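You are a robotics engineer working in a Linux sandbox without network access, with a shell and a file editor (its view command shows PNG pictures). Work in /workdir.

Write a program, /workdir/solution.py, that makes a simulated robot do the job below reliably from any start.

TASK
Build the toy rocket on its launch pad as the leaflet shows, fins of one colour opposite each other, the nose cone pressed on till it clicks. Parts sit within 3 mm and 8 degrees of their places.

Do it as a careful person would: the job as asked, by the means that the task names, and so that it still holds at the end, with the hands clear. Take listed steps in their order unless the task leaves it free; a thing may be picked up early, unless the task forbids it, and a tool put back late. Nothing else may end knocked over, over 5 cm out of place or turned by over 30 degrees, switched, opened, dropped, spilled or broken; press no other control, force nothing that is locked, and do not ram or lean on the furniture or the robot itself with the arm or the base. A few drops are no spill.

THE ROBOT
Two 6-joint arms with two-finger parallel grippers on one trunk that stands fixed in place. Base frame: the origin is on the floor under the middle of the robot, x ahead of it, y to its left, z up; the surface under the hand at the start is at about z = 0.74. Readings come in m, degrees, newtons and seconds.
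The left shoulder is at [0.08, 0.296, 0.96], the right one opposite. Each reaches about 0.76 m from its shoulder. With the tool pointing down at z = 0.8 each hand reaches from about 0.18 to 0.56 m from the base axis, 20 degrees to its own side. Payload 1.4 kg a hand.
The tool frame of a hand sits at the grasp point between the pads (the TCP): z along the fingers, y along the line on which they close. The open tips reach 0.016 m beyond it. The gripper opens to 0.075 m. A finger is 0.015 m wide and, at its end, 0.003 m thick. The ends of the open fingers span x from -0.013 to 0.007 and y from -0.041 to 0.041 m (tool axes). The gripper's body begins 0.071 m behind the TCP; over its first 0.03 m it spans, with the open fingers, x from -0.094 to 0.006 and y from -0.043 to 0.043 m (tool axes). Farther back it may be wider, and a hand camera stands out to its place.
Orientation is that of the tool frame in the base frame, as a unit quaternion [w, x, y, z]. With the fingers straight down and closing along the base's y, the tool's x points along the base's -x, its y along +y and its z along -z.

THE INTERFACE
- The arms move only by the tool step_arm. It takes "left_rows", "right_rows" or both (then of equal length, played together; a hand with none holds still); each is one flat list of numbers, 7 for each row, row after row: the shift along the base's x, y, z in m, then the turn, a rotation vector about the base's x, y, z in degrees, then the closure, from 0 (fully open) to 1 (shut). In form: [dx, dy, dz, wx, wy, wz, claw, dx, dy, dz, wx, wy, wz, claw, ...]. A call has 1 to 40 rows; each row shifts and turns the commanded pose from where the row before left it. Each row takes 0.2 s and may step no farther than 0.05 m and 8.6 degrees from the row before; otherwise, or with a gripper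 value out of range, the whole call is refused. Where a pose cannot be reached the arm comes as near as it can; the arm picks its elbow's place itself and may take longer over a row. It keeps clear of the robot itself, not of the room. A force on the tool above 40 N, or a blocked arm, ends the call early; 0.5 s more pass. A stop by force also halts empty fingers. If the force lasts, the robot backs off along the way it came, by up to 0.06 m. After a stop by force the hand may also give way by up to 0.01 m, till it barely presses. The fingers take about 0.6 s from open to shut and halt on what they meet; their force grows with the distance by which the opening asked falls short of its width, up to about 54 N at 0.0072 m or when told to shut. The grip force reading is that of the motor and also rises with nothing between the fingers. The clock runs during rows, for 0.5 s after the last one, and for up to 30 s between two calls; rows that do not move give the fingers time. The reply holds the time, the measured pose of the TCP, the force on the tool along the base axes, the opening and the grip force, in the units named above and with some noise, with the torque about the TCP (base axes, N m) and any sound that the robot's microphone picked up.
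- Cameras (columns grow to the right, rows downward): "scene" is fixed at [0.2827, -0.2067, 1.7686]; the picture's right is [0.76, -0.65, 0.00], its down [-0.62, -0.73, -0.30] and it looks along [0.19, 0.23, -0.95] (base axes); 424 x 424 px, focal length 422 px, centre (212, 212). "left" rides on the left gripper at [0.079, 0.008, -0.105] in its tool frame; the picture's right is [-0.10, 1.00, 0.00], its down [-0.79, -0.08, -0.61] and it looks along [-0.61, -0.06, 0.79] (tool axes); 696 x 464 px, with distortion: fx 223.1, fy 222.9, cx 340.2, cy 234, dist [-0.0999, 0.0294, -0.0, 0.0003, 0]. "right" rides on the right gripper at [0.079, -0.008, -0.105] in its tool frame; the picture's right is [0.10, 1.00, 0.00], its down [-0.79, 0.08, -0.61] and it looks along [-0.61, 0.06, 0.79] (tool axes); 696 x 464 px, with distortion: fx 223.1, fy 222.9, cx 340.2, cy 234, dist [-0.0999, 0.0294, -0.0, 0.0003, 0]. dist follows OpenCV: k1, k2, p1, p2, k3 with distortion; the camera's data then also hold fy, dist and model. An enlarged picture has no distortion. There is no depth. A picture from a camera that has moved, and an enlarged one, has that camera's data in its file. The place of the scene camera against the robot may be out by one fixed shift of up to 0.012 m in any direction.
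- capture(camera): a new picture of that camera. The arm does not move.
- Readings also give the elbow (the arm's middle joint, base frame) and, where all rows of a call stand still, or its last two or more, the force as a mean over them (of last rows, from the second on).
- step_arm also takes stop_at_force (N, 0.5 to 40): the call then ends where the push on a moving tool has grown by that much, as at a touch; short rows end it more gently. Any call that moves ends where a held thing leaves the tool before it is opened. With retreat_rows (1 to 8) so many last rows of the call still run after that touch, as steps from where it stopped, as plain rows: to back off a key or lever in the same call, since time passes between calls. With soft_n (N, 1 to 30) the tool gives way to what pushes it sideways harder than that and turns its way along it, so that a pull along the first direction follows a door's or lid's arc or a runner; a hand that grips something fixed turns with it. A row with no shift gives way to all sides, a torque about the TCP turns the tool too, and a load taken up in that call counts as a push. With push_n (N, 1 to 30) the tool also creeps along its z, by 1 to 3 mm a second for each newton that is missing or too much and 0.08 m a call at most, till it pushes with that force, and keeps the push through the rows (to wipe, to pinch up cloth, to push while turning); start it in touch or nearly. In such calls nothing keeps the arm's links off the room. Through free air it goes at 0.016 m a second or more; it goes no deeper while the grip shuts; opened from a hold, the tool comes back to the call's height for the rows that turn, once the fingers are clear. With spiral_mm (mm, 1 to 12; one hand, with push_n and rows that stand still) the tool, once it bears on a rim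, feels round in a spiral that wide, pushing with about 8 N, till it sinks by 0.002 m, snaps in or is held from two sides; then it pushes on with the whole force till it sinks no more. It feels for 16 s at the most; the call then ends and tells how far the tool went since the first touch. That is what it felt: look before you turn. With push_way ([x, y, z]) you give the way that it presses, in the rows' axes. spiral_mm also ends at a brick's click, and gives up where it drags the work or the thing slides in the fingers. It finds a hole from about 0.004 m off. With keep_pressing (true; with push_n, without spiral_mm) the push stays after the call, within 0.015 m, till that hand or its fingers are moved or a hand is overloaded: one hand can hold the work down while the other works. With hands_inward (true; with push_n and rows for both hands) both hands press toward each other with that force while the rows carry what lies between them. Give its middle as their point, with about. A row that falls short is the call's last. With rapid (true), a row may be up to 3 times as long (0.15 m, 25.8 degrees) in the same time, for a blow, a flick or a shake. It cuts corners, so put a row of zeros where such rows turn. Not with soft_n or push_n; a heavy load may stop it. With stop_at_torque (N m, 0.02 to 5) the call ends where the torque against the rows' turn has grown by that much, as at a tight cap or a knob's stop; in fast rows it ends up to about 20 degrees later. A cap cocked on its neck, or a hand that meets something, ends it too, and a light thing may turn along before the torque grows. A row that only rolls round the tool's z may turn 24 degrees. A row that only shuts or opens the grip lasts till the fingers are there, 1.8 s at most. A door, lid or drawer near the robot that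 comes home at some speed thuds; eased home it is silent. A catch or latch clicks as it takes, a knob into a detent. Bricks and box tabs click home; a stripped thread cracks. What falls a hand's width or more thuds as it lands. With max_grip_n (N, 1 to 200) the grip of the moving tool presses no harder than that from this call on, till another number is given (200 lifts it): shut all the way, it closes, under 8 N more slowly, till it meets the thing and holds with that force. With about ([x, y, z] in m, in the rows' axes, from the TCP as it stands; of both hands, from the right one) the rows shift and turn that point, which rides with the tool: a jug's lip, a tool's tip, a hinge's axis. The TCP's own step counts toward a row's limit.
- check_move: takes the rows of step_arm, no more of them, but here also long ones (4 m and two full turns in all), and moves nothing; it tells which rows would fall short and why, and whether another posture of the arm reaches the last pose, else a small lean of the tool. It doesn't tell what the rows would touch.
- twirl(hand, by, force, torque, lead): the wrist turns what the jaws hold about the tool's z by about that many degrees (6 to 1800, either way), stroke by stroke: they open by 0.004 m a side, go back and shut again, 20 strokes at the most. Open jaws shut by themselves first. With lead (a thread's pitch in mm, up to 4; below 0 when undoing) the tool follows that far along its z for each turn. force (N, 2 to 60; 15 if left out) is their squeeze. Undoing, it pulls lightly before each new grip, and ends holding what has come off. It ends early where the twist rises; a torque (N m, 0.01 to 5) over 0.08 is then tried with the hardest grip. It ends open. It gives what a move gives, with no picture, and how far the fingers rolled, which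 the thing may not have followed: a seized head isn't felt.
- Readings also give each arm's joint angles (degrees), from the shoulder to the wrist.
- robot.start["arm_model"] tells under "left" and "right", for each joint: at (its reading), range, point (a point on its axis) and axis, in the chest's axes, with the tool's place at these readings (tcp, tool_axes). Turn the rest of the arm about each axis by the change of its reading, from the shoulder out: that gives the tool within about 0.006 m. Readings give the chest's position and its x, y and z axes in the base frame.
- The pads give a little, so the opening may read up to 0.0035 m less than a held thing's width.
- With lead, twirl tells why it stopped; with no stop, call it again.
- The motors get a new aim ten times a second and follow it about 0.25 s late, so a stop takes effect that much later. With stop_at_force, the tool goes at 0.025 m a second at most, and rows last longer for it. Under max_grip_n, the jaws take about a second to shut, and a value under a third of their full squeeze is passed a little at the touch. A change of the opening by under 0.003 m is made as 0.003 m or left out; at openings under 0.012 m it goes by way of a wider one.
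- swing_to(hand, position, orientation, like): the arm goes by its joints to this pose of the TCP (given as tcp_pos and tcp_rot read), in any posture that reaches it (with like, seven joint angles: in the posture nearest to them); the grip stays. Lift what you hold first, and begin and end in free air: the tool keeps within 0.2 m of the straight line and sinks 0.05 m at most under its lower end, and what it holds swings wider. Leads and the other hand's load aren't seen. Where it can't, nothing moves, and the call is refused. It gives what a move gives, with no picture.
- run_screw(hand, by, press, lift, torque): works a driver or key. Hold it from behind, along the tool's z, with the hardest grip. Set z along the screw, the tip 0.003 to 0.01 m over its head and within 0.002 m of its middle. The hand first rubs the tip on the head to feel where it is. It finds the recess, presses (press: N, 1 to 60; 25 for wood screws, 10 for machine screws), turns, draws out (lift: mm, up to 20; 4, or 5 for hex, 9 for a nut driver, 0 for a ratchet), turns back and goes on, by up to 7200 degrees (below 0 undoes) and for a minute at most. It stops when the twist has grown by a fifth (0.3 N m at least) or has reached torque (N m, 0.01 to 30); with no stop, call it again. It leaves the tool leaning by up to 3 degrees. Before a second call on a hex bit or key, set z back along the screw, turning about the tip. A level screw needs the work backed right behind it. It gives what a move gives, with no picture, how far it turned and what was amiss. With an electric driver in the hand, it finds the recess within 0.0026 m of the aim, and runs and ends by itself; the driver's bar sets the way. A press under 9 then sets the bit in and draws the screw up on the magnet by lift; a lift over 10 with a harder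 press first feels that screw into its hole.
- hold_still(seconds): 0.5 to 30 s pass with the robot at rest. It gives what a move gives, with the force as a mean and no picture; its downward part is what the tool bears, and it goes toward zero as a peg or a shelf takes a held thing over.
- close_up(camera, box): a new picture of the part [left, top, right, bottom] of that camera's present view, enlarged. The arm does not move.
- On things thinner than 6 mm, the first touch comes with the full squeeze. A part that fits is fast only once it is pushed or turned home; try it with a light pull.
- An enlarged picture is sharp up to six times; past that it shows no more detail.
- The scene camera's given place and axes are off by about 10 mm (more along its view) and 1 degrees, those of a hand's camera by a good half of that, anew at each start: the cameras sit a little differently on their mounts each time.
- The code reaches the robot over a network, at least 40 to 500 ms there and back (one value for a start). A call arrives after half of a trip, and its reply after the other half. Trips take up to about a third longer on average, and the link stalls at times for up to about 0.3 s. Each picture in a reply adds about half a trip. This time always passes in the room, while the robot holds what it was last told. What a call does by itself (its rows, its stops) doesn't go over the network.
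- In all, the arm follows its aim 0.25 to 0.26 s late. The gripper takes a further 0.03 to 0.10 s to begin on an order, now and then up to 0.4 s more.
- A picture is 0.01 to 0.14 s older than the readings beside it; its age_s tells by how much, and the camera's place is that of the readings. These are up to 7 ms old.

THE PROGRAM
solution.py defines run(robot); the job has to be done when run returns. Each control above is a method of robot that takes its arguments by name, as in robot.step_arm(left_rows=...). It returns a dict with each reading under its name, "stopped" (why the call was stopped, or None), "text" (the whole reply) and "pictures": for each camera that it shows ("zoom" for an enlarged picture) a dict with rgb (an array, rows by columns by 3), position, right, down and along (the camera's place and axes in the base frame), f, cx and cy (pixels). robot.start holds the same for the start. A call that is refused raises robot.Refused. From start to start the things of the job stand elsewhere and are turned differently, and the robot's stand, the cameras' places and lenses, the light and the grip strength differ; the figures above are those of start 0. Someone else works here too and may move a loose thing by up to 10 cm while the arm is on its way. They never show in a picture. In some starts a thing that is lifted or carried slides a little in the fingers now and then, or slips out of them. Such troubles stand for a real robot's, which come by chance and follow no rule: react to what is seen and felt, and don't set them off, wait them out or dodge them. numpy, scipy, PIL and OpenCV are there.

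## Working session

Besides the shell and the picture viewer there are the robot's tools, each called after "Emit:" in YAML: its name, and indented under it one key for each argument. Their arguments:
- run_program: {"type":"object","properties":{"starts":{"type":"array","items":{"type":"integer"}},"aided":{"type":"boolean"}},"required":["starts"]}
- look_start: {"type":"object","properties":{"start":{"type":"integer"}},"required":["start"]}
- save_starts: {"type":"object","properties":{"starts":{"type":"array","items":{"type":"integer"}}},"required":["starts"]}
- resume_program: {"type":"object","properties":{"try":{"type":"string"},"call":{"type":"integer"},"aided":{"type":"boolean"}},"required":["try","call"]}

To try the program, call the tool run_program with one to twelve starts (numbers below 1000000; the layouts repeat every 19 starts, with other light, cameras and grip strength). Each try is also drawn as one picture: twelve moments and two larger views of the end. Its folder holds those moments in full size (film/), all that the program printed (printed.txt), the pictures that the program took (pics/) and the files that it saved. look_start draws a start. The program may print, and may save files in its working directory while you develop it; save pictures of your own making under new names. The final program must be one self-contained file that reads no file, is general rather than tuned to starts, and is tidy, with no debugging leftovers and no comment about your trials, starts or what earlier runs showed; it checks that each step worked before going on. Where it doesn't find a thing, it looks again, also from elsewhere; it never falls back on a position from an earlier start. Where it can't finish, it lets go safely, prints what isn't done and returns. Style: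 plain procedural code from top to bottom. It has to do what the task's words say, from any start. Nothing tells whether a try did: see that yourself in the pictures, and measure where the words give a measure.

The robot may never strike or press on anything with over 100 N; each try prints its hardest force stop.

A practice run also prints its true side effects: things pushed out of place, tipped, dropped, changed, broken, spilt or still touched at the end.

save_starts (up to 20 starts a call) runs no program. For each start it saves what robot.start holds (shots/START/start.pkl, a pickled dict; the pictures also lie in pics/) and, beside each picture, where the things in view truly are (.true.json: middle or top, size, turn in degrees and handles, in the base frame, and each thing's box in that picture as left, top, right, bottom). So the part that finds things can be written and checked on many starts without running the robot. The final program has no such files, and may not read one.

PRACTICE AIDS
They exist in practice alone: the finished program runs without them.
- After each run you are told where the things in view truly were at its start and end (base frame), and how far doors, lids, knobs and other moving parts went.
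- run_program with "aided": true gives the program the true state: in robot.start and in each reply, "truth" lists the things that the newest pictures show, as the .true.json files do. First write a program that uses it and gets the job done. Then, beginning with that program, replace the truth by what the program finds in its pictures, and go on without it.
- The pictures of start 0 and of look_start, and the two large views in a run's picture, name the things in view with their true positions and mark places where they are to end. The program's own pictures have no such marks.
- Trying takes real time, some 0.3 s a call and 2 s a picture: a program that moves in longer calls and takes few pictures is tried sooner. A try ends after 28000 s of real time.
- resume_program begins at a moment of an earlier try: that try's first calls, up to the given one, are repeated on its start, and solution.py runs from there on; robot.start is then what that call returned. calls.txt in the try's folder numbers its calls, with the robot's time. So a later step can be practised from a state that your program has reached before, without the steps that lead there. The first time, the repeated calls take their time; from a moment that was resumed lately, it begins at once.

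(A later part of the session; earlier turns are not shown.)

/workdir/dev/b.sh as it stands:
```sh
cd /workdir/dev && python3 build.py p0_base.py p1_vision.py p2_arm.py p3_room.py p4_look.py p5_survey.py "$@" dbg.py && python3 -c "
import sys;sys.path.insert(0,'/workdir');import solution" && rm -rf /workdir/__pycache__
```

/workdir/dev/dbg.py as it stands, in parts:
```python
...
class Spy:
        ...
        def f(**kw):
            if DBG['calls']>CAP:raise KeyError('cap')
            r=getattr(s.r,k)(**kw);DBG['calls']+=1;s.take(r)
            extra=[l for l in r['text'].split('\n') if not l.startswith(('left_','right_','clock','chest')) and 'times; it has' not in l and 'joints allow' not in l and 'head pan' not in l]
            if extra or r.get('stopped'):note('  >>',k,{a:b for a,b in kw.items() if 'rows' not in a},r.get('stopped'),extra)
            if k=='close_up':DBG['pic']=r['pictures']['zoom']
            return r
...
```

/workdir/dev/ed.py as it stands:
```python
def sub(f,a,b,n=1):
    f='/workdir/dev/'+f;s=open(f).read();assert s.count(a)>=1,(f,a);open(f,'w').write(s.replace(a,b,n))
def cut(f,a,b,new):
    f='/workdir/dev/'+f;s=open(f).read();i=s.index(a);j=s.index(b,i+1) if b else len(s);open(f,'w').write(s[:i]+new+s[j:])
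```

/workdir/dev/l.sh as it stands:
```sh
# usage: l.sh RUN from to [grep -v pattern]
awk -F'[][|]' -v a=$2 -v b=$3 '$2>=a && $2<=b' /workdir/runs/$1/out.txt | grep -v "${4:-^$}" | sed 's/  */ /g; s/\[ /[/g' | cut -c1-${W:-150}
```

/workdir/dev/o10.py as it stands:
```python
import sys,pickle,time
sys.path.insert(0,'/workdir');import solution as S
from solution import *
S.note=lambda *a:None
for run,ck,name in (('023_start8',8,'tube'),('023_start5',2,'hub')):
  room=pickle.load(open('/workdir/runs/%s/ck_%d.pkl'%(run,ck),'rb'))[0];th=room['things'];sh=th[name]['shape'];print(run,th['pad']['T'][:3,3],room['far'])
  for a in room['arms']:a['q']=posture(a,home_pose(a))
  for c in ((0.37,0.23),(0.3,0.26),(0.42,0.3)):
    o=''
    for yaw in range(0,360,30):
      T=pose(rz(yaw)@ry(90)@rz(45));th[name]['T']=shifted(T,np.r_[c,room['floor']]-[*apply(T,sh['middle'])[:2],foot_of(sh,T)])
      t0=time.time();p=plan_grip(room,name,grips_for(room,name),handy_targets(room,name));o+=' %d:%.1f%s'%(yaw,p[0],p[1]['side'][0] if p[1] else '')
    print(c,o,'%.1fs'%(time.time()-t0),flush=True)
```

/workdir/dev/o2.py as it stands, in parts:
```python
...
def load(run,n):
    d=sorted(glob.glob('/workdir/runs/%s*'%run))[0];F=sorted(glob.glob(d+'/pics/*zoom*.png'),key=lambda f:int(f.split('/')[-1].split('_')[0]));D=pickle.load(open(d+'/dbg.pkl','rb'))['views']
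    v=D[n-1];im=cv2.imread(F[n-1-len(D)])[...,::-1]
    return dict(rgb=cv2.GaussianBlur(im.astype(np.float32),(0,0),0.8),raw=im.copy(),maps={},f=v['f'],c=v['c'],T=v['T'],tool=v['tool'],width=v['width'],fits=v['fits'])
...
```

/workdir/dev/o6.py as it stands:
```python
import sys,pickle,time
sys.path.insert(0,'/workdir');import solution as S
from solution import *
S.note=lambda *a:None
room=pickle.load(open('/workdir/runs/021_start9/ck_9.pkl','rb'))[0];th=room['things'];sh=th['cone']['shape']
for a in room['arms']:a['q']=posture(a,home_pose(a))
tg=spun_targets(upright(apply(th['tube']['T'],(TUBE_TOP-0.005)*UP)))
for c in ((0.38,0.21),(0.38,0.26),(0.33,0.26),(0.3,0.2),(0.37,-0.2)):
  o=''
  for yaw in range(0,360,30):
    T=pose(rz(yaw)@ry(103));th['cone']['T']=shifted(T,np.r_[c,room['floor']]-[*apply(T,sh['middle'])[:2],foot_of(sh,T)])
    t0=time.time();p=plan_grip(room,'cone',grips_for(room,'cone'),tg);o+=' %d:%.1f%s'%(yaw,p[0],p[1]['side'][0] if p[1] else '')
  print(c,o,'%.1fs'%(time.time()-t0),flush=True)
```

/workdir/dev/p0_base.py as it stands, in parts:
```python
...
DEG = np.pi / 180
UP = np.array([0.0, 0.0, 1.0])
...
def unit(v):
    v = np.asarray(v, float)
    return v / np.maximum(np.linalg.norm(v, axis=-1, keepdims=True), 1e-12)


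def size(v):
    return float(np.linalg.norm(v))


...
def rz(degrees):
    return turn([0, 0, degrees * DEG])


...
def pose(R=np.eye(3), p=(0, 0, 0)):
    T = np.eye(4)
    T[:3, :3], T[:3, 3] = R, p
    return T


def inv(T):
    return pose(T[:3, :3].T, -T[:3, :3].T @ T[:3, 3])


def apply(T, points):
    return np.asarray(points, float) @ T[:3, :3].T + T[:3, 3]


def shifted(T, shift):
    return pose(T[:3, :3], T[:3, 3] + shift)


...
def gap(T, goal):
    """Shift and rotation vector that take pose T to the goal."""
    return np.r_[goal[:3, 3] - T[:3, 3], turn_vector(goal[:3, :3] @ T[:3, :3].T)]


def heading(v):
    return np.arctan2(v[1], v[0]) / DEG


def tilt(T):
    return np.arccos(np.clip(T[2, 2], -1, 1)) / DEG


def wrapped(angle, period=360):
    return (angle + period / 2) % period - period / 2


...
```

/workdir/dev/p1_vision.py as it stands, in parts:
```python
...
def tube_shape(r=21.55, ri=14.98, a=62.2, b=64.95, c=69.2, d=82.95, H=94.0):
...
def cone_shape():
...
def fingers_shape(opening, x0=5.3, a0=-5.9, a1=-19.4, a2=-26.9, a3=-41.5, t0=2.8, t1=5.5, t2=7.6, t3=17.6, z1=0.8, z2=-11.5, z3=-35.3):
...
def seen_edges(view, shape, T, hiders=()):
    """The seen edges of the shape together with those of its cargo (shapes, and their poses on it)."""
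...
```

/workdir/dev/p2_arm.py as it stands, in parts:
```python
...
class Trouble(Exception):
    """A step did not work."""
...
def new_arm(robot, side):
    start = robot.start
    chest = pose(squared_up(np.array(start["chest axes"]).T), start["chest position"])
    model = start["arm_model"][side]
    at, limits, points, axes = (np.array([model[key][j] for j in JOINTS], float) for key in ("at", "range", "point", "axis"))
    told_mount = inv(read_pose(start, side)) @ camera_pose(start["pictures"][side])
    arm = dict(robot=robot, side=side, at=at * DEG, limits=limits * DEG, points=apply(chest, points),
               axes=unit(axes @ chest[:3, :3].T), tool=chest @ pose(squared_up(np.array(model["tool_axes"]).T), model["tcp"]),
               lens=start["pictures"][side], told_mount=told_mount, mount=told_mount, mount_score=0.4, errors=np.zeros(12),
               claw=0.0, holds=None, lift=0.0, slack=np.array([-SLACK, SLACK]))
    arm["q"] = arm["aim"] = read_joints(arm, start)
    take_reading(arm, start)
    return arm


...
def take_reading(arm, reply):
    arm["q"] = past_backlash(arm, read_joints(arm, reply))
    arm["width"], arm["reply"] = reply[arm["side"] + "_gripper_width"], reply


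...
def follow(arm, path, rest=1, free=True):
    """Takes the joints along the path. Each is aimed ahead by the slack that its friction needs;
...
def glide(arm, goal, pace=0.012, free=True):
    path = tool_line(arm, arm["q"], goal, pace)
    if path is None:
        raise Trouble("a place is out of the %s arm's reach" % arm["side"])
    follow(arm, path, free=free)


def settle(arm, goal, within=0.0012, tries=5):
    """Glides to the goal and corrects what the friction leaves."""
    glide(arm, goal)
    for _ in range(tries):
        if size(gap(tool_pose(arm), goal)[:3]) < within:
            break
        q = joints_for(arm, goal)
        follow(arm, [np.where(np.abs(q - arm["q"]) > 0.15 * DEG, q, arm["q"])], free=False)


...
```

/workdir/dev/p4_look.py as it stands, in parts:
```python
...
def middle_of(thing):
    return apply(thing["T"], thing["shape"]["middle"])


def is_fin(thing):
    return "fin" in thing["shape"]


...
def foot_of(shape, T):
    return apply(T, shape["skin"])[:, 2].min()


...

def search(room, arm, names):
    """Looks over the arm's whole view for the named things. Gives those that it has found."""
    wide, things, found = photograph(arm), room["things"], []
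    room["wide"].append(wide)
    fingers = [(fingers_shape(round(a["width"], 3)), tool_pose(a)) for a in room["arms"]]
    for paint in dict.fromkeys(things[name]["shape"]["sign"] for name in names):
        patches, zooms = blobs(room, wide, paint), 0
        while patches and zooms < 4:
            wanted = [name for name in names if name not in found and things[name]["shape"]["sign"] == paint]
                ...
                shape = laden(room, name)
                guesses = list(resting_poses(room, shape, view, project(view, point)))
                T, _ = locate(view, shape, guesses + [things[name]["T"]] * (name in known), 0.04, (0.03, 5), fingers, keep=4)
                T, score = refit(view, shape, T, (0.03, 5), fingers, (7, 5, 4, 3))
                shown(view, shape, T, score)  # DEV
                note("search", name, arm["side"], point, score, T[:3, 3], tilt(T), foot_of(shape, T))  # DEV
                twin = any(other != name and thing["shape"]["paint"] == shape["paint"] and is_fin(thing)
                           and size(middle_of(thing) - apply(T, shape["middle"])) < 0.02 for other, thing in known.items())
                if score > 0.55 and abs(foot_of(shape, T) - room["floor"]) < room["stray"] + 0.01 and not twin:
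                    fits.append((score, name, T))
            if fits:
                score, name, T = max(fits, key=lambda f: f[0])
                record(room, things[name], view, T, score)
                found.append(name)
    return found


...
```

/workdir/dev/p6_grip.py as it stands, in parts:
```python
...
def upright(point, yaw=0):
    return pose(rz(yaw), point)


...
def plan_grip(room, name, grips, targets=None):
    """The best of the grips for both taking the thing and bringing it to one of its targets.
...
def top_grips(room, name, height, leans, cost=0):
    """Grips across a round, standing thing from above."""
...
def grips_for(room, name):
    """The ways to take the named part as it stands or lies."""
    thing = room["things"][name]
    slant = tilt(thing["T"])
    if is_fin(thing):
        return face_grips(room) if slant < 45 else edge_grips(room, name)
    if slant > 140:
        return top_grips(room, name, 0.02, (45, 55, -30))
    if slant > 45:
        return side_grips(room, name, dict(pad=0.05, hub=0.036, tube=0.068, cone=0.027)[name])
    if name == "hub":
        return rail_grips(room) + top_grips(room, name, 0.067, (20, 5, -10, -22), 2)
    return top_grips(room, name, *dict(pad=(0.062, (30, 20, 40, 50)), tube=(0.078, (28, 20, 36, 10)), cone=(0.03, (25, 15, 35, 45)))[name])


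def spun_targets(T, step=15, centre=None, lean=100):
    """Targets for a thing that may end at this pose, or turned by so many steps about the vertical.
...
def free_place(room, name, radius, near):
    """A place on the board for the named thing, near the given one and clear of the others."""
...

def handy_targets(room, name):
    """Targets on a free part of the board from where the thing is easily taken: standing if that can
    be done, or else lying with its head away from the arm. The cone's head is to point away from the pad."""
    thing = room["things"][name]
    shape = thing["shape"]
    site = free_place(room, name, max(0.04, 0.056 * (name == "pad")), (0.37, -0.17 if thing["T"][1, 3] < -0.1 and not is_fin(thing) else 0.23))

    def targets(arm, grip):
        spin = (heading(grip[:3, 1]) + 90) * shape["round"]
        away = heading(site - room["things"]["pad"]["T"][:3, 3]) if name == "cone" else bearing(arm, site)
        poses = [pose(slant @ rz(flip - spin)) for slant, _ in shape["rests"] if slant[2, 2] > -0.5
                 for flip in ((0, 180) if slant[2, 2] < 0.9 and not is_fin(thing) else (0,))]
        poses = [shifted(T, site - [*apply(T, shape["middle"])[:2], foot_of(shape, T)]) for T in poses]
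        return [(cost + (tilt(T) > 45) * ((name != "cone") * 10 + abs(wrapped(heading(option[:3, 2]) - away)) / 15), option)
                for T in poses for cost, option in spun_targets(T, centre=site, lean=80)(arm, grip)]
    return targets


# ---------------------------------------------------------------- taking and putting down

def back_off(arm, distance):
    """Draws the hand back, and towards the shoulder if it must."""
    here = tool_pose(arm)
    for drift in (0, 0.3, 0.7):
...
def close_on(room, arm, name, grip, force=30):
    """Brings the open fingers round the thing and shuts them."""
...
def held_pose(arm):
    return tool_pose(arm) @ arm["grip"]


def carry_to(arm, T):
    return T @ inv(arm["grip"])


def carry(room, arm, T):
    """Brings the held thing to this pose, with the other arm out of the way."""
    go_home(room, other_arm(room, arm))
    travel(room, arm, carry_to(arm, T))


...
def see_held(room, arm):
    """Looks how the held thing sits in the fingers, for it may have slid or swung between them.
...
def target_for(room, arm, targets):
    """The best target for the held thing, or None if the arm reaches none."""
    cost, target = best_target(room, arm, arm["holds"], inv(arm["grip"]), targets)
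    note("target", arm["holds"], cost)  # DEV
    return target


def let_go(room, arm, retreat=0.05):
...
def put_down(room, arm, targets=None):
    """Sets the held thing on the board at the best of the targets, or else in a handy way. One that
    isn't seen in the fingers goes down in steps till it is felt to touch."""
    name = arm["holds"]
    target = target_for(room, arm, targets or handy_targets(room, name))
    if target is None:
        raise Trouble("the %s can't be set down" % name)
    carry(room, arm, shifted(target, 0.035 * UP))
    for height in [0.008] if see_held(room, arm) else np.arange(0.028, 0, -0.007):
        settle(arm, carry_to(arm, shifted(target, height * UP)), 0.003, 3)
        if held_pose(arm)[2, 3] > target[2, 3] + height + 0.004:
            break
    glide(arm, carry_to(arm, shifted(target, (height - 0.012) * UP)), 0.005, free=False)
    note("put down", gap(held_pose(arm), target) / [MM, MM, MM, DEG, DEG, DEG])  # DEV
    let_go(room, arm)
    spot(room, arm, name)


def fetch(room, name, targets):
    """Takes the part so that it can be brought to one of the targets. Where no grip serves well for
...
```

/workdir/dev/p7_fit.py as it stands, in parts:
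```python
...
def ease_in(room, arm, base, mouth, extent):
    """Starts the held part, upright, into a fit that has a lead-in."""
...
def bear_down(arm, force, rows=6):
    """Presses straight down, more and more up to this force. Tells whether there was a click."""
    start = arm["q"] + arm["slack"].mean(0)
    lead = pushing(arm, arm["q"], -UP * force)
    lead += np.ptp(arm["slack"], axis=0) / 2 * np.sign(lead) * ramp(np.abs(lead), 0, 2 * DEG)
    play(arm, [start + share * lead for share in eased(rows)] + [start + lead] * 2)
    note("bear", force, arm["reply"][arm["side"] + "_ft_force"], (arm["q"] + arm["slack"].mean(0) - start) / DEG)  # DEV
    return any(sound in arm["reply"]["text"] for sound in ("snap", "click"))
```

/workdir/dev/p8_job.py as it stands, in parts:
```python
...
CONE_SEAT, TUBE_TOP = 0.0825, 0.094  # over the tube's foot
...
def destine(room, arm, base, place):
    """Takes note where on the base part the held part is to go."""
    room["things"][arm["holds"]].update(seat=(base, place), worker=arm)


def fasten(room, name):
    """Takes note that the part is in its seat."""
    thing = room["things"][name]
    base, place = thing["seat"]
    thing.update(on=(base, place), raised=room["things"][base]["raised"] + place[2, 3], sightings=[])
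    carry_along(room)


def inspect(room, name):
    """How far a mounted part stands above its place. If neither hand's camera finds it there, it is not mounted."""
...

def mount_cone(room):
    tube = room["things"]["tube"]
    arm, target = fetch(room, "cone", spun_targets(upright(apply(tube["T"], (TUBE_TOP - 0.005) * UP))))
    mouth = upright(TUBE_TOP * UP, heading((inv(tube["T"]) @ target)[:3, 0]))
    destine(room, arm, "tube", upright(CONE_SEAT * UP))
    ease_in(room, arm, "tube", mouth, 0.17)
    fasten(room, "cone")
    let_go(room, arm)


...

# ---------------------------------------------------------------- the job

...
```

```bash
cd /workdir/dev; W=170 sh l.sh 023_start8 0 37 "travel\|>>"; W=170 sh l.sh 023_start8 52 75 "travel\|>>" | head -50
```

```text
[4|1] fingers left 0.856 [0.4 5.6 3.7] [0.06 -0.074 -0.072]
[6|3] search pad left [0.355 -0.05 0.774] 0.147 [0.35 -0.088 0.751] 0.172 0.751
[7|4] search pad left [0.357 -0.126 0.774] 0.17 [0.381 -0.123 0.703] 3.66 0.699
[8|5] search pad left [0.371 0.152 0.774] 0.968 [0.391 0.144 0.749] 0.981 0.748
[9|6] search hub left [0.28 0.16 0.774] 0.902 [0.282 0.159 0.749] 0.112 0.749
[10|7] search holder left [0.319 -0.055 0.774] 0.869 [0.355 -0.098 0.745] 0.58 0.745
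[11|8] search tube left [0.282 -0.029 0.774] 0.155 [0.347 -0.009 0.753] 89 0.731
[11|8] search cone left [0.282 -0.029 0.774] 0.871 [0.254 -0.035 0.783] 103 0.756
[12|9] search tube left [0.666 0.059 0.774] 0.421 [0.841 0.025 0.703] 88.2 0.681
[15|11] search tube left [0.283 -0.016 0.774] 0.0668 [0.33 -0.095 0.756] 90.5 0.734
[15|11] search cone left [0.283 -0.016 0.774] 0.15 [0.261 -0.046 0.768] 105 0.74
[16|12] search tube left [0.362 0.53 0.774] 0.858 [0.361 0.449 0.764] 89.2 0.742
[16|12] search cone left [0.362 0.53 0.774] 0.321 [0.356 0.521 0.751] 103 0.724
[17|13] search cone left [0.663 0.053 0.774] 0.778 [0.703 0.031 0.748] 114 0.713
[17|13] moved [449.9 65.9 -35.8] [-15.8 12.4 -44.4]
[18|14] search pad left [0.371 0.167 0.774] 0.95 [0.393 0.155 0.748] 0.585 0.748
[19|15] search hub left [0.277 0.159 0.774] 0.859 [0.277 0.16 0.749] 0.155 0.749
[20|16] search holder left [0.32 -0.05 0.774] 0.414 [0.348 -0.091 0.749] 1.8 0.747
[21|17] search holder left [0.247 0.452 0.774] 0.0354 [0.265 0.494 0.76 ] 8.84 0.749
[22|18] search holder left [0.663 0.271 0.774] 0.209 [0.654 0.238 0.744] 8.46 0.739
[25|20] search pad left [0.37 0.118 0.774] 0.861 [0.388 0.149 0.751] 0.6 0.75
[26|21] search hub left [0.272 0.16 0.775] 0.879 [0.273 0.159 0.752] 0.236 0.752
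[27|22] search holder left [0.259 -0.01 0.776] 0.815 [0.345 -0.098 0.75 ] 0.827 0.749
[28|23] search tube left [0.649 0.053 0.776] 0.153 [0.571 0.02 0.788] 89.4 0.767
[28|23] search cone left [0.649 0.053 0.776] 0.734 [0.669 0.043 0.757] 121 0.718
[29|24] search tube left [0.275 -0.028 0.772] 0.198 [0.328 -0.098 0.755] 90.1 0.734
[32|25] fingers right 0.876 [-5.5 0.6 -1.3] [0.194 0.035 -0.128]
[34|27] search hub right [0.265 0.188 0.772] 0.955 [0.262 0.171 0.758] 1.41 0.757
[35|28] search holder right [0.338 -0.101 0.772] 0.817 [0.354 -0.088 0.746] 1.12 0.744
[52|40] sight pad left [0.049] [-1.3 13.7 -3.9 1.8 0.2 0. ]
[52|40] TROUBLE the pad is not where it was
[60|42] search pad left [0.358 0.09 0.772] 0.96 [0.373 0.081 0.747] 0.417 0.747
[60|42] moved [-12.3 -68.6 -3.2] [-0.523 0.737 0.004]
[61|43] search hub left [0.27 0.16 0.772] 0.902 [0.271 0.159 0.748] 0.249 0.747
[62|44] search holder left [0.308 -0.056 0.772] 0.873 [0.342 -0.098 0.744] 0.515 0.743
[63|45] search tube left [0.651 0.058 0.772] 0.233 [0.761 0.04 0.743] 88.3 0.721
[63|45] search cone left [0.651 0.058 0.772] 0.752 [0.682 0.049 0.75 ] 124 0.708
[64|46] search tube left [0.27 -0.029 0.772] 0.173 [0.335 -0.012 0.747] 88.5 0.726
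[64|46] search cone left [0.27 -0.029 0.772] 0.873 [0.242 -0.035 0.782] 103 0.754
[64|46] moved [-424. -74.9 24.9] [18.5 -20. 43.3]
[67|48] search tube left [0.355 0.522 0.772] 0.832 [0.355 0.443 0.76 ] 89.2 0.738
[67|48] pad [0.373 0.081 0.79 ] err [-8.8 -0.9 -0.9] tilt 0.346 0 yaw -1.74 -106 n 1
[67|48] hub [0.271 0.159 0.78 ] err [-8.1 -0.5 -1.6] tilt 0.231 0 yaw 22.7 -67 n 1
[67|48] holder [0.342 -0.098 0.751] err [-8.7 -4.3 -5.2] tilt 0.51 0 yaw 0.934 -88 n 1
[67|48] tube [0.358 0.49 0.76 ] err [-5.5 -2.4 -0.7] tilt 89.2 90 yaw -2.48 -4 n 1
[67|48] cone [0.272 -0.024 0.774] err [-10.6 5.9 5.1] tilt 103 103 yaw -178 21 n 1
[67|48] first yellow fin [0.343 -0.044 0.77 ] err [-7.5 -4.1 -5.2] tilt 0.51 0 yaw -179 -178 n 0
[67|48] second yellow fin [0.344 -0.08 0.77 ] err [-8.9 31.9 -4.9] tilt 0.51 0 yaw -179 -178 n 0
[67|48] first blue fin [0.345 -0.116 0.77 ] err [-9.4 31.9 -4.6] tilt 0.51 0 yaw -179 -178 n 0
[67|48] second blue fin [0.345 -0.152 0.771] err [-8.8 -4.1 -4.3] tilt 0.51 0 yaw -179 -178 n 0
[67|48] left [1. -2.3 2.2 -0.7 0.9 0.6] [0.35 -0.32 -0.055] [-0.166 1.003 0.315] slack [-0.61 -0.863 -1.095 -1.041 -0.782 -0.696 0.449 0.861 1.024 0.823 0.73 0.532]
[67|48] right [0.6 -0.9 0.8 1.7 2. 3.8] [0.2 0.157 -0.033] [0.154 0.122 0.047] slack [-0.561 -0.887 -1.058 -0.978 -0.695 -0.72 0.498 0.921 0.913 0.913 0.759 0.608]
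[67|48] floor 46.9 far 0.50190175 cpu 64.8
[67|48] free place pad [0.028 0.41 0.06 ]
[67|48] plan pad 0.03 left [0.404 -0.287 -0.868] [0. 0. 62.]
[70|49] sight pad left [0.935] [0.5 -2.5 5.3 -0.1 -0.2 0. ]
[72|50] sight pad left [0.961] [-0.177 0.218 0.608 0.008 -0.035 0. ]
[73|50] at grip pad [-0.036 -0.262 0.082]
[75|50] width 17.2 of 17.6 60.2
```

```bash
cd /workdir/dev; W=170 sh l.sh 023_start5 0 31 "travel\|>>"; W=170 sh l.sh 023_start5 48 66 "travel\|>>" | head -40; python3 - <<'E'
import pickle
for s in (5,8):
    D=pickle.load(open('/workdir/runs/023_start%d/dbg.pkl'%s,'rb'))
    for n,L in D['truth'].items():
        if n in('launch pad','fin hub','nose cone','rocket body tube','fin holder'):
            last=None;o=[]
            for k,t in L:
                if k>70:break
                if last is None or max(abs(a-b) for a,b in zip(last,t['centre']))>0.003:o.append((k,t['centre']));last=t['centre']
            print(s,n,o)
E
```

```text
[4|1] fingers left 0.82 [12.2 -4.8 -10.2] [-0.058 -0.051 0.086]
[6|3] search pad left [0.536 -0.09 0.774] 0.222 [0.539 -0.127 0.744] 3.08 0.741
[7|4] search pad left [0.546 -0.174 0.774] 0.255 [0.545 -0.214 0.745] 4.03 0.741
[8|5] search hub left [0.415 0.153 0.774] 0.962 [0.407 0.155 0.763] 4.24 0.761
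[9|6] search holder left [0.416 0.288 0.773] 0.0423 [0.448 0.315 0.727] 3.52 0.723
[10|7] search holder left [0.457 -0.073 0.773] 0.744 [0.48 -0.116 0.745] 0.637 0.745
[11|8] search tube left [0.418 0.288 0.773] 0.174 [0.491 0.3 0.779] 89.8 0.758
[11|8] search cone left [0.418 0.288 0.773] 0.868 [0.417 0.316 0.777] 102 0.75
[12|9] search tube left [0.651 0.268 0.773] 0.909 [0.591 0.263 0.749] 0.104 0.749
[15|11] search pad left [0.47 -0.113 0.773] 0.087 [0.493 -0.121 0.726] 1.9 0.724
[16|12] search pad left [0.471 -0.041 0.773] 0.163 [0.472 -0.067 0.747] 1.81 0.745
[17|13] search hub left [0.37 0.173 0.773] 0.873 [0.37 0.175 0.747] 0.86 0.747
[18|14] search holder left [0.454 -0.067 0.773] 0.667 [0.481 -0.101 0.745] 0.19 0.745
[19|15] search tube left [0.404 0.298 0.773] 0.159 [0.499 0.296 0.759] 94.1 0.731
[19|15] search cone left [0.404 0.298 0.773] 0.877 [0.398 0.328 0.781] 103 0.754
[20|16] search tube left [0.641 0.271 0.773] 0.899 [0.577 0.284 0.748] 0.41 0.747
[23|18] search pad left [0.498 0.086 0.773] 0.96 [0.538 0.096 0.749] 0.169 0.749
[24|19] search hub left [0.365 0.172 0.773] 0.875 [0.365 0.171 0.749] 0.213 0.749
[25|20] search holder left [0.46 -0.069 0.774] 0.719 [0.48 -0.114 0.74 ] 1.71 0.738
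[26|21] search tube left [0.616 0.283 0.774] 0.264 [0.573 0.291 0.752] 1.88 0.751
[26|21] search cone left [0.616 0.283 0.774] 0.103 [0.569 0.288 0.821] 99.7 0.795
[29|22] fingers right 0.802 [4. -6.2 2. ] [0.002 -0.096 0.018]
[31|24] search hub right [0.412 0.206 0.774] 0.954 [0.401 0.17 0.748] 1.12 0.748
[48|36] sight pad left [0.04] [4.4 -1. -2.2 -0.1 -0.6 -0. ]
[48|36] TROUBLE the pad is not where it was
[56|38] search pad left [0.49 0.228 0.771] 0.957 [0.506 0.186 0.745] 0.42 0.745
[56|38] moved [-35.4 80.1 -0.6] [-0.452 0.107 0.003]
[57|39] search hub left [0.368 0.179 0.771] 0.962 [0.369 0.178 0.745] 0.444 0.744
[58|40] search holder left [0.46 -0.059 0.771] 0.882 [0.489 -0.092 0.742] 0.732 0.741
[59|41] search tube left [0.401 0.307 0.771] 0.175 [0.476 0.321 0.786] 95.6 0.755
[59|41] search cone left [0.401 0.307 0.771] 0.842 [0.397 0.333 0.777] 103 0.75
[60|42] search tube left [0.626 0.301 0.771] 0.909 [0.576 0.293 0.744] 0.744 0.744
[61|42] pad [0.506 0.186 0.789] err [-15.8 7. -2.1] tilt 0.342 0 yaw -0.561 171 n 1
[61|42] hub [0.369 0.178 0.778] err [-13.9 3. -4. ] tilt 0.397 0 yaw 37.8 36 n 1
[61|42] holder [0.489 -0.092 0.749] err [-4.4 2.5 -6.5] tilt 0.725 0 yaw 3.24 -88 n 1
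[61|42] tube [0.577 0.293 0.791] err [-17.3 8.7 -4.5] tilt 0.713 0 yaw 10.9 -5 n 1
[61|42] cone [0.401 0.302 0.77 ] err [-21. 2.5 1.2] tilt 103 103 yaw 104 -84 n 1
[61|42] first yellow fin [0.488 -0.038 0.768] err [-5.5 2.8 -6.7] tilt 0.725 0 yaw -177 -178 n 0
[61|42] second yellow fin [0.49 -0.074 0.769] err [-3.5 -33.1 -6.2] tilt 0.725 0 yaw -177 -178 n 0
[61|42] first blue fin [0.492 -0.11 0.769] err [-2.4 -33.1 -5.8] tilt 0.725 0 yaw -177 -178 n 0
[61|42] second blue fin [0.494 -0.146 0.77 ] err [-3.4 3. -5.3] tilt 0.725 0 yaw -177 -178 n 0
[61|42] left [-1.4 -1. 1.9 3.2 -0.8 2.4] [0.372 -0.116 -0.011] [0.265 0.352 -0.011] slack [-0.609 -0.877 -1.069 -0.946 -0.616 -0.579 0.523 1. 1.026 0.673 0.698 0.597]
[61|42] right [1.5 0.2 -0. 0.8 -1.3 -0.4] [0.177 -0.009 0.014] [0.055 0.342 -0.014] slack [-0.347 -0.795 -1.133 -0.836 -0.671 -0.648 0.523 0.891 0.816 0.927 0.627 0.714]
[61|42] floor 46.4 far 0.64689934 cpu 55.6
[61|42] free place pad [0.016 0.39 0.05 ]
[61|42] plan pad 0.166 left [0.48 -0.126 -0.868] [0. 0. 62.]
[64|43] sight pad left [0.922] [-0.9 -0.7 4.8 -0. -0.3 0. ]
[66|44] sight pad left [0.916] [-1.027 0.032 -0.38 0.003 0.1 -0. ]
5 launch pad [(0, [0.556, 0.097, 0.791]), (47, [0.522, 0.179, 0.791]), (70, [0.519, 0.18, 0.817])]
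5 fin hub [(0, [0.383, 0.175, 0.782])]
5 rocket body tube [(0, [0.594, 0.284, 0.796])]
5 nose cone [(0, [0.422, 0.299, 0.769])]
5 fin holder [(0, [0.493, -0.095, 0.756])]
8 launch pad [(0, [0.393, 0.15, 0.791]), (51, [0.382, 0.082, 0.791])]
8 fin hub [(0, [0.279, 0.159, 0.782])]
8 rocket body tube [(0, [0.364, 0.492, 0.761])]
8 nose cone [(0, [0.283, -0.03, 0.769])]
8 fin holder [(0, [0.351, -0.094, 0.756])]
```

```bash
cd /workdir/dev; cp -r /workdir/dev/p?_*.py old/ 2>/dev/null; sh b.sh p6_grip.py p7_fit.py p8_job.py; timeout 280 python3 o10.py & timeout 280 python3 o6.py > /tmp/o6.txt; wait; cat /tmp/o6.txt
```

```text
023_start8 [0.416 0.062 0.747] 0.50190175
(0.37, 0.23)  0:10.6l 30:8.3l 60:3.0l 90:2.7l 120:3.2l 150:3.9l 180:3.9l 210:3.5l 240:3.2l 270:8.3l 300:10.6l 330:10.6l 1.8s
(0.3, 0.26)  0:3.0l 30:2.7l 60:2.7l 90:2.7l 120:4.8l 150:18.0l 180:18.2l 210:18.0l 240:3.3l 270:3.0l 300:3.0l 330:2.8l 1.2s
(0.42, 0.3)  0:11.8l 30:11.8l 60:11.8l 90:2.7l 120:2.7l 150:3.3l 180:3.5l 210:3.3l 240:2.7l 270:2.7l 300:11.8l 330:11.8l 0.8s
023_start5 [0.379 0.039 0.75 ] 0.64689934
(0.37, 0.23)  0:13.2l 30:11.2l 60:10.7l 90:5.0l 120:6.5l 150:18.3l 180:17.8l 210:3.6l 240:4.1l 270:10.8l 300:10.9l 330:12.9l 3.3s
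(0.3, 0.26)  0:11.4l 30:11.0l 60:10.5l 90:10.7l 120:13.6l 150:18.2l 180:18.0l 210:18.6l 240:3.9l 270:5.6r 300:11.3l 330:11.2l 2.8s
(0.42, 0.3)  0:15.2l 30:40.3l 60:40.9l 90:39.8l 120:24.4l 150:22.5l 180:23.3l 210:41.2l 240:40.5l 270:39.1l 300:21.3l 330:17.0l 1.6s
(0.38, 0.21)  0:9.0l 30:5.9l 60:3.8l 90:2.9l 120:4.0l 150:4.4l 180:4.4l 210:4.0l 240:6.1r 270:32.4r 300:54.8l 330:29.1l 2.4s
(0.38, 0.26)  0:9.3l 30:5.9l 60:3.8l 90:2.9l 120:4.0l 150:4.4l 180:4.4l 210:4.2l 240:4.0l 270:6.4l 300:3.8l 330:5.9l 1.9s
(0.33, 0.26)  0:3.8l 30:2.9l 60:2.9l 90:2.9l 120:4.4l 150:8.5l 180:11.3l 210:4.9r 240:2.9l 270:5.9l 300:5.9l 330:3.0l 2.3s
(0.3, 0.2)  0:3.5l 30:2.9l 60:2.9l 90:2.9l 120:7.4l 150:11.2l 180:33.7r 210:8.2l 240:3.0l 270:4.2r 300:11.3l 330:9.5l 2.1s
(0.37, -0.2)  0:6.5r 30:6.6r 60:4.4r 90:2.9r 120:3.2r 150:5.0l 180:10.5r 210:8.3r 240:6.2r 270:2.3r 300:2.8r 330:6.2r 2.9s
```

```bash
cd /workdir/dev; cat > o11.py <<'E'
import sys,glob,pickle,re
from p5_survey import *
np.set_printoptions(precision=1,suppress=True,linewidth=200)
tube,cone=tube_shape(),cone_shape()
for d in sorted(glob.glob('/workdir/runs/023_start*')):
    D=pickle.load(open(d+'/dbg.pkl','rb'));print(d[-8:])
    for v in D['views']:
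        F=v['fits']
        t=[f for f in F if abs(f[1]-tube['reach'])<1e-6];c=[f for f in F if f[0]=='red' and abs(f[1]-tube['reach'])>1e-6]
        if t and t[0][3][2,3]>0.79 and len(t)==1 and tilt(t[0][3])<20 and t[0][3][2,3]<0.83:
            view=dict(T=t[0][2],f=v['f'],c=v['c']);T=t[0][3]
            Tc=c[-1][3] if c else T@pose(p=[0,0,0.105])
            if Tc[2,3]-T[2,3]<0.088 : continue
            hid=[(cone,Tc),(fingers_shape(round(v['width'],3)),v['tool'])]
            e=seen_edges(view,tube,T,hid);w=unit(apply(T,[0,0,.094])-view['T'][:3,3])
            print('   %d %s slope %.0f score %.2f edges %d painted %d rim %d'%(v['n'],v['side'][0],np.arcsin(-w[2])/DEG,t[0][4],len(e['points']),np.sum(e['paints']!=''),e['rim'].sum()), 'cone %.2f'%c[-1][4] if c else '')
E
python3 o11.py
```

```text
_start10
   136 r slope 1 score 0.77 edges 251 painted 95 rim 158 
   137 l slope 12 score 0.77 edges 375 painted 125 rim 165 
   138 r slope 3 score 0.72 edges 337 painted 125 rim 195 
   142 r slope 29 score 0.83 edges 386 painted 134 rim 177 cone 0.61
   143 l slope 4 score 0.77 edges 379 painted 131 rim 223 cone 0.61
   144 r slope 29 score 0.83 edges 358 painted 132 rim 168 cone 0.75
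   145 l slope -1 score 0.75 edges 347 painted 132 rim 231 cone 0.75
   146 r slope 29 score 0.83 edges 362 painted 133 rim 169 cone 0.77
   147 l slope -2 score 0.75 edges 290 painted 133 rim 173 cone 0.77
_start11
   114 l slope 10 score 0.78 edges 354 painted 127 rim 150 
   115 r slope 11 score 0.78 edges 365 painted 118 rim 156 
   116 l slope 10 score 0.70 edges 359 painted 129 rim 163 
   117 r slope 11 score 0.70 edges 364 painted 118 rim 155 
   118 l slope 12 score 0.60 edges 366 painted 143 rim 178 
   119 r slope 12 score 0.60 edges 360 painted 114 rim 151 
   120 l slope 12 score 0.79 edges 395 painted 142 rim 185 
   124 r slope 29 score 0.72 edges 405 painted 134 rim 184 cone 0.61
   125 l slope 72 score 0.52 edges 153 painted 14 rim 67 cone 0.61
   126 r slope 29 score 0.69 edges 382 painted 134 rim 176 cone 0.60
   127 l slope 72 score 0.55 edges 235 painted 35 rim 127 cone 0.60
   128 r slope 29 score 0.75 edges 387 painted 138 rim 176 
   129 l slope 71 score 0.49 edges 155 painted 9 rim 80 
   135 r slope 29 score 0.72 edges 386 painted 138 rim 175 
   136 l slope 69 score 0.42 edges 289 painted 74 rim 148 
   142 r slope 29 score 0.78 edges 406 painted 138 rim 181 cone 0.55
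   143 l slope 73 score 0.67 edges 193 painted 13 rim 109 cone 0.55
   144 r slope 29 score 0.74 edges 387 painted 138 rim 176 
   151 r slope 21 score 0.79 edges 415 painted 143 rim 190 cone 0.48
   152 l slope 75 score 0.69 edges 206 painted 9 rim 114 cone 0.48
   153 r slope 21 score 0.71 edges 407 painted 143 rim 182 
   154 l slope 71 score 0.37 edges 186 painted 40 rim 86 
   179 r slope 29 score 0.79 edges 402 painted 134 rim 181 cone 0.60
   180 l slope 4 score 0.75 edges 386 painted 136 rim 238 cone 0.60
   181 r slope 29 score 0.78 edges 370 painted 134 rim 173 cone 0.65
   182 l slope -3 score 0.75 edges 285 painted 128 rim 174 cone 0.65
   183 r slope 29 score 0.77 edges 372 painted 134 rim 174 cone 0.65
   184 l slope -4 score 0.76 edges 278 painted 121 rim 175 cone 0.65
_start12
   122 r slope -1 score 0.72 edges 248 painted 106 rim 154 
   123 l slope 13 score 0.72 edges 374 painted 118 rim 167 
   124 r slope 1 score 0.78 edges 321 painted 107 rim 219 
   125 l slope 13 score 0.78 edges 374 painted 118 rim 167 
   126 r slope 2 score 0.75 edges 344 painted 125 rim 208 
   127 l slope 37 score 0.90 edges 375 painted 129 rim 175 
   128 l slope 27 score 0.90 edges 389 painted 134 rim 179 
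   129 r slope 18 score 0.76 edges 411 painted 135 rim 190 
   138 r slope 21 score 0.79 edges 415 painted 144 rim 190 cone 0.65
   139 l slope 3 score 0.77 edges 381 painted 134 rim 262 cone 0.65
   140 r slope 21 score 0.77 edges 378 painted 145 rim 175 cone 0.80
   141 l slope -5 score 0.77 edges 277 painted 120 rim 175 cone 0.80
   142 r slope 21 score 0.77 edges 381 painted 145 rim 176 cone 0.76
   143 l slope -5 score 0.77 edges 278 painted 120 rim 176 cone 0.76
_start13
   112 r slope -0 score 0.72 edges 271 painted 120 rim 169 
   113 l slope 10 score 0.72 edges 358 painted 115 rim 153 
   114 r slope -0 score 0.67 edges 272 painted 120 rim 170 
   115 l slope 10 score 0.67 edges 360 painted 117 rim 155 
   116 r slope -1 score 0.72 edges 269 painted 118 rim 169 
   117 l slope 9 score 0.72 edges 359 painted 116 rim 154 
   118 r slope 2 score 0.71 edges 326 painted 123 rim 216 
   119 l slope 10 score 0.71 edges 360 painted 118 rim 155 
   120 r slope 2 score 0.64 edges 343 painted 129 rim 187 
   132 r slope 28 score 0.84 edges 384 painted 134 rim 177 
   133 l slope 70 score 0.31 edges 193 painted 39 rim 93 
   139 r slope 28 score 0.85 edges 411 painted 134 rim 191 cone 0.42
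   140 l slope 71 score 0.56 edges 210 painted 18 rim 113 cone 0.42
   141 r slope 28 score 0.82 edges 386 painted 134 rim 178 
   142 l slope 66 score 0.48 edges 288 painted 78 rim 144 
   148 r slope 29 score 0.79 edges 406 painted 138 rim 181 cone 0.73
   149 l slope 73 score 0.72 edges 265 painted 45 rim 129 cone 0.73
   150 r slope 29 score 0.79 edges 387 painted 138 rim 176 
   151 l slope 72 score 0.40 edges 180 painted 20 rim 86 
   170 r slope 28 score 0.87 edges 407 painted 134 rim 186 cone 0.79
   171 l slope -1 score 0.76 edges 289 painted 131 rim 175 cone 0.79
   172 r slope 29 score 0.81 edges 361 painted 134 rim 169 cone 0.73
   173 l slope -10 score 0.78 edges 278 painted 118 rim 178 cone 0.73
   174 r slope 29 score 0.83 edges 365 painted 134 rim 171 cone 0.65
   175 l slope -10 score 0.77 edges 277 painted 117 rim 178 cone 0.65
_start14
   118 r slope 10 score 0.64 edges 363 painted 126 rim 162 
   119 l slope 11 score 0.64 edges 378 painted 124 rim 167 
   120 r slope 11 score 0.68 edges 351 painted 113 rim 161 
   121 l slope 11 score 0.68 edges 367 painted 122 rim 156 
   122 r slope 11 score 0.60 edges 359 painted 134 rim 167 
   123 l slope 11 score 0.60 edges 369 painted 122 rim 158 
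   124 r slope 13 score 0.81 edges 394 painted 141 rim 184 
   128 r slope 29 score 0.83 edges 411 painted 134 rim 190 cone 0.68
   129 l slope 1 score 0.79 edges 375 painted 132 rim 261 cone 0.68
   130 r slope 29 score 0.82 edges 369 painted 134 rim 173 cone 0.73
   131 l slope -8 score 0.74 edges 274 painted 118 rim 174 cone 0.73
   132 r slope 29 score 0.81 edges 363 painted 134 rim 169 cone 0.73
   133 l slope -12 score 0.75 edges 276 painted 116 rim 178 cone 0.73
   134 r slope 29 score 0.80 edges 367 painted 134 rim 172 cone 0.73
   135 l slope -9 score 0.78 edges 273 painted 117 rim 174 cone 0.73
_start18
   151 r slope 1 score 0.66 edges 315 painted 117 rim 216 
   152 l slope 12 score 0.66 edges 384 painted 125 rim 173 
   153 r slope 2 score 0.67 edges 339 painted 121 rim 194 
   164 r slope 28 score 0.85 edges 406 painted 134 rim 185 cone 0.66
   165 l slope 2 score 0.77 edges 377 painted 132 rim 261 cone 0.66
   166 r slope 28 score 0.82 edges 364 painted 134 rim 171 cone 0.77
   167 l slope -6 score 0.78 edges 275 painted 120 rim 173 cone 0.77
   168 r slope 28 score 0.82 edges 370 painted 134 rim 173 cone 0.78
   169 l slope -5 score 0.78 edges 275 painted 120 rim 173 cone 0.78
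3_start4
   171 r slope 2 score 0.63 edges 338 painted 125 rim 215 
   172 l slope 12 score 0.63 edges 370 painted 123 rim 163 
   173 r slope 3 score 0.68 edges 360 painted 129 rim 203 
   182 r slope 29 score 0.83 edges 409 painted 138 rim 184 cone 0.71
   183 l slope 1 score 0.76 edges 383 painted 136 rim 263 cone 0.71
   184 r slope 29 score 0.82 edges 368 painted 138 rim 170 cone 0.74
   185 l slope -8 score 0.75 edges 276 painted 118 rim 176 cone 0.74
3_start5
3_start7
   113 r slope -2 score 0.68 edges 208 painted 78 rim 130 
   114 l slope 10 score 0.68 edges 388 painted 129 rim 175 
   115 r slope -2 score 0.69 edges 211 painted 80 rim 131 
   116 l slope 10 score 0.69 edges 388 painted 129 rim 174 
   117 r slope -2 score 0.70 edges 208 painted 77 rim 131 
   118 l slope 10 score 0.70 edges 388 painted 129 rim 174 
   119 r slope 0 score 0.72 edges 214 painted 82 rim 132 
   120 l slope 10 score 0.72 edges 388 painted 129 rim 174 
   121 r slope 1 score 0.74 edges 333 painted 123 rim 210 
   125 r slope 28 score 0.84 edges 415 painted 138 rim 190 cone 0.83
   126 l slope -1 score 0.75 edges 288 painted 130 rim 174 cone 0.83
   127 r slope 28 score 0.83 edges 376 painted 138 rim 174 cone 0.78
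   128 l slope -7 score 0.75 edges 276 painted 119 rim 175 cone 0.78
3_start8
   122 l slope -34 score 0.81 edges 238 painted 104 rim 131 
   255 r slope -10 score 0.78 edges 227 painted 92 rim 138 
   256 l slope 21 score 0.78 edges 358 painted 125 rim 160 
   257 r slope -8 score 0.82 edges 274 painted 118 rim 174 
   266 r slope 28 score 0.85 edges 411 painted 134 rim 190 cone 0.59
   267 l slope 3 score 0.76 edges 382 painted 135 rim 234 cone 0.59
   268 r slope 29 score 0.81 edges 371 painted 134 rim 173 cone 0.59
   269 l slope -4 score 0.75 edges 277 painted 121 rim 174 cone 0.59
```

```bash
cd /workdir/dev; cat > /tmp/e.py <<'E'
from ed import *
# clicks
sub('p2_arm.py','claw=0.0, holds=None, lift=0.0,','claw=0.0, holds=None, lift=0.0, clicked=False,')
sub('p2_arm.py','''    arm["width"], arm["reply"] = reply[arm["side"] + "_gripper_width"], reply
''','''    arm["width"] = reply[arm["side"] + "_gripper_width"]
    arm["clicked"] |= any(sound in reply.get("text", "") for sound in ("heard: snap", "heard: click"))
    arm["reply"] = reply  # DEV
''')
sub('p7_fit.py','''"""Presses straight down, more and more up to this force. Tells whether there was a click."""''','''"""Presses straight down, more and more up to this force."""''')
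sub('p7_fit.py','''    return any(sound in arm["reply"]["text"] for sound in ("snap", "click"))
''','')
cut('p8_job.py','def mount_cone','# ---------------------------------------------------------------- the job','''def clicked(room):
    return any(arm["clicked"] for arm in room["arms"])


def mount_cone(room):
    tube = room["things"]["tube"]
    places = spun_targets(upright(apply(tube["T"], (TUBE_TOP - 0.005) * UP)))

    def targets(arm, grip):
        hides_tube = (grip @ arm["mount"])[2, 2] < -0.8
        return [(cost + 9 * hides_tube, T) for cost, T in places(arm, grip)]
    arm, target = fetch(room, "cone", targets)
    mouth = upright(TUBE_TOP * UP, heading((inv(tube["T"]) @ target)[:3, 0]))
    destine(room, arm, "tube", upright(CONE_SEAT * UP))
    for either in room["arms"]:
        either["clicked"] = False
    ease_in(room, arm, "tube", mouth, 0.17)
    fasten(room, "cone")
    let_go(room, arm)


def press_cone(room):
    """Puts the cone in the tube and presses it from above, harder and harder till it clicks."""
    cone = room["things"]["cone"]
    if not cone["on"]:
        mount_cone(room)
    elif inspect(room, "cone") < 0.004 and clicked(room):
        return
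    _, arm, grip = plan_grip(room, "cone", grips_for(room, "cone"))
    if arm is None:
        raise Trouble("no hand can press the cone")
    close_on(room, arm, "cone", grip, 200)
    cone["worker"], arm["clicked"] = arm, False
    for force in (8, 14, 20, 26, 31, 35):
        if not arm["clicked"]:
            bear_down(arm, force)
    let_go(room, arm)
    if inspect(room, "cone") > 0.004 or not clicked(room):
        raise Trouble("the cone won't click")


''')
# settle
sub('p2_arm.py','''        follow(arm, [np.where(np.abs(q - arm["q"]) > 0.15 * DEG, q, arm["q"])], free=False)
''','''        way = np.sign(q - arm["q"]) * (np.abs(q - arm["q"]) > 0.15 * DEG)
        follow(arm, [np.where(way, q, arm["q"])], free=False)
        arm["slack"] += learn * (0.2 * np.abs(way) + 0.4 * np.array([way < 0, way > 0])) * np.clip(q - arm["q"], -1.5 * DEG, 1.5 * DEG)
''')
sub('p2_arm.py','''def settle(arm, goal, within=0.0012, tries=5):
    """Glides to the goal and corrects what the friction leaves."""
    glide(arm, goal)''','''def settle(arm, goal, within=0.0012, tries=5, free=True):
    """Glides to the goal and corrects what the friction leaves."""
    glide(arm, goal, free=free)''')
sub('p2_arm.py','+= learn *','+= free *')
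sub('p6_grip.py','top_grips(room, name, 0.067,','top_grips(room, name, 0.069,')
cut('p6_grip.py','def handy_targets','# ---------------------------------------------------------------- taking','''def handy_targets(room, name):
    """Targets on a free part of the board from where the thing is easily taken: standing if that can be
    done, or else lying across the arm's way, and in another way than it has lain there."""
    thing = room["things"][name]
    shape, before = thing["shape"], thing["T"]
    site = free_place(room, name, max(0.04, 0.056 * (name == "pad")), (0.37, -0.17 if before[1, 3] < -0.1 and not is_fin(thing) else 0.23))
    ways = np.array([0, 180]) if is_fin(thing) else np.array([90, 240]) * np.sign(site[1] - room["things"]["pad"]["T"][1, 3])
    lay_there = size(middle_of(thing)[:2] - site[:2]) < 0.05

    def bother(T):
        same = lay_there and T[:3, 2] @ before[:3, 2] > 0.8
        return (tilt(T) > 45) * (10 * (name != "cone") + 10 * same + np.abs(wrapped(heading(T[:3, 2]) - ways)).min() / 15)

    def targets(arm, grip):
        spin = (heading(grip[:3, 1]) + 90) * shape["round"]
        poses = [pose(slant @ rz(flip - spin)) for slant, _ in shape["rests"] if slant[2, 2] > -0.5
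                 for flip in ((0, 180) if slant[2, 2] < 0.9 and not is_fin(thing) else (0,))]
        poses = [shifted(T, site - [*apply(T, shape["middle"])[:2], foot_of(shape, T)]) for T in poses]
        return [(cost + bother(option), option) for T in poses for cost, option in spun_targets(T, centre=site, lean=80)(arm, grip)]
    return targets


''')
cut('p6_grip.py','''    name = arm["holds"]
    target = target_for(room, arm, targets or''','''        if held_pose(arm)[2, 3] >''','''    name = arm["holds"]
    targets = targets or handy_targets(room, name)
    for _ in range(3):
        target, grip = target_for(room, arm, targets), arm["grip"]
        if target is None:
            raise Trouble("the %s can't be set down" % name)
        carry(room, arm, shifted(target, 0.035 * UP))
        seen = see_held(room, arm)
        slip = gap(inv(grip), inv(arm["grip"]))
        if size(slip[:3]) < 0.006 and size(slip[3:]) < 7 * DEG:
            break
    for height in [0.008] if seen else np.arange(0.028, 0, -0.007):
        settle(arm, carry_to(arm, shifted(target, height * UP)), 0.003, 3, free=seen)
''')
# plausibility
sub('p4_look.py','''def search(room, arm, names):''','''def may_rest(room, shape, T):
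    """Whether a part can lie at this pose, as the parts that are drawn on the leaflet can't."""
    askew = min(abs(tilt(T) - tilt(slant)) for slant, _ in shape["rests"])
    beyond = apply(T, shape["middle"])[0] - room["far"]
    return -0.024 < foot_of(shape, T) - room["floor"] < 0.03 and beyond < (0.05 if askew < 8 else -0.02)


def search(room, arm, names):''')
sub('p4_look.py','''abs(foot_of(shape, T) - room["floor"]) < room["stray"] + 0.01 and not twin''','''may_rest(room, shape, T) and not twin''')
E
python3 /tmp/e.py 2>&1 || PYTHONPATH=. python3 /tmp/e.py; grep -n '"reply"' p?_*.py | grep -v DEV; sh b.sh p6_grip.py p7_fit.py p8_job.py
cd /workdir/runs; cat 02[0-3]*/out.txt | grep " search " | sed 's/\[ */[/g; s/ *\]/]/g' | awk '{n=NF; s=$(n-5); if (s+0>0.55 && s+0<=1) print $3, $n, $(n-1), $(n-4)}' | sort -k2 -n | awk '{a[NR]=$0} END{for(i=1;i<=14;i++)print a[i]; print "..."; for(i=NR-9;i<=NR;i++)print a[i]; print NR}'
```

```text
Traceback (most recent call last):
  File "/tmp/e.py", line 1, in <module>
    from ed import *
ModuleNotFoundError: No module named 'ed'
cone 0.659 91.6 [0.807
cone 0.668 97.5 [0.75
cone 0.686 99.7 [0.788
cone 0.697 104 [0.778
cone 0.708 124 [0.682
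cone 0.713 114 [0.703
cone 0.718 121 [0.669
holder 0.731 2.13 [0.364
holder 0.732 1.49 [0.319
holder 0.732 1.49 [0.319
holder 0.732 2.07 [0.364
holder 0.732 2.09 [0.364
holder 0.732 2.09 [0.364
holder 0.733 0.936 [0.353
...
cone 0.759 103 [0.272
hub 0.759 3.02 [0.33
cone 0.76 104 [0.716
cone 0.761 102 [0.253
hub 0.761 4.24 [0.407
hub 0.762 2.89 [0.28
hub 0.762 3.66 [0.367
cone 0.763 103 [0.462
hub 0.764 3.74 [0.423
hub 0.765 4.38 [0.334
513
```

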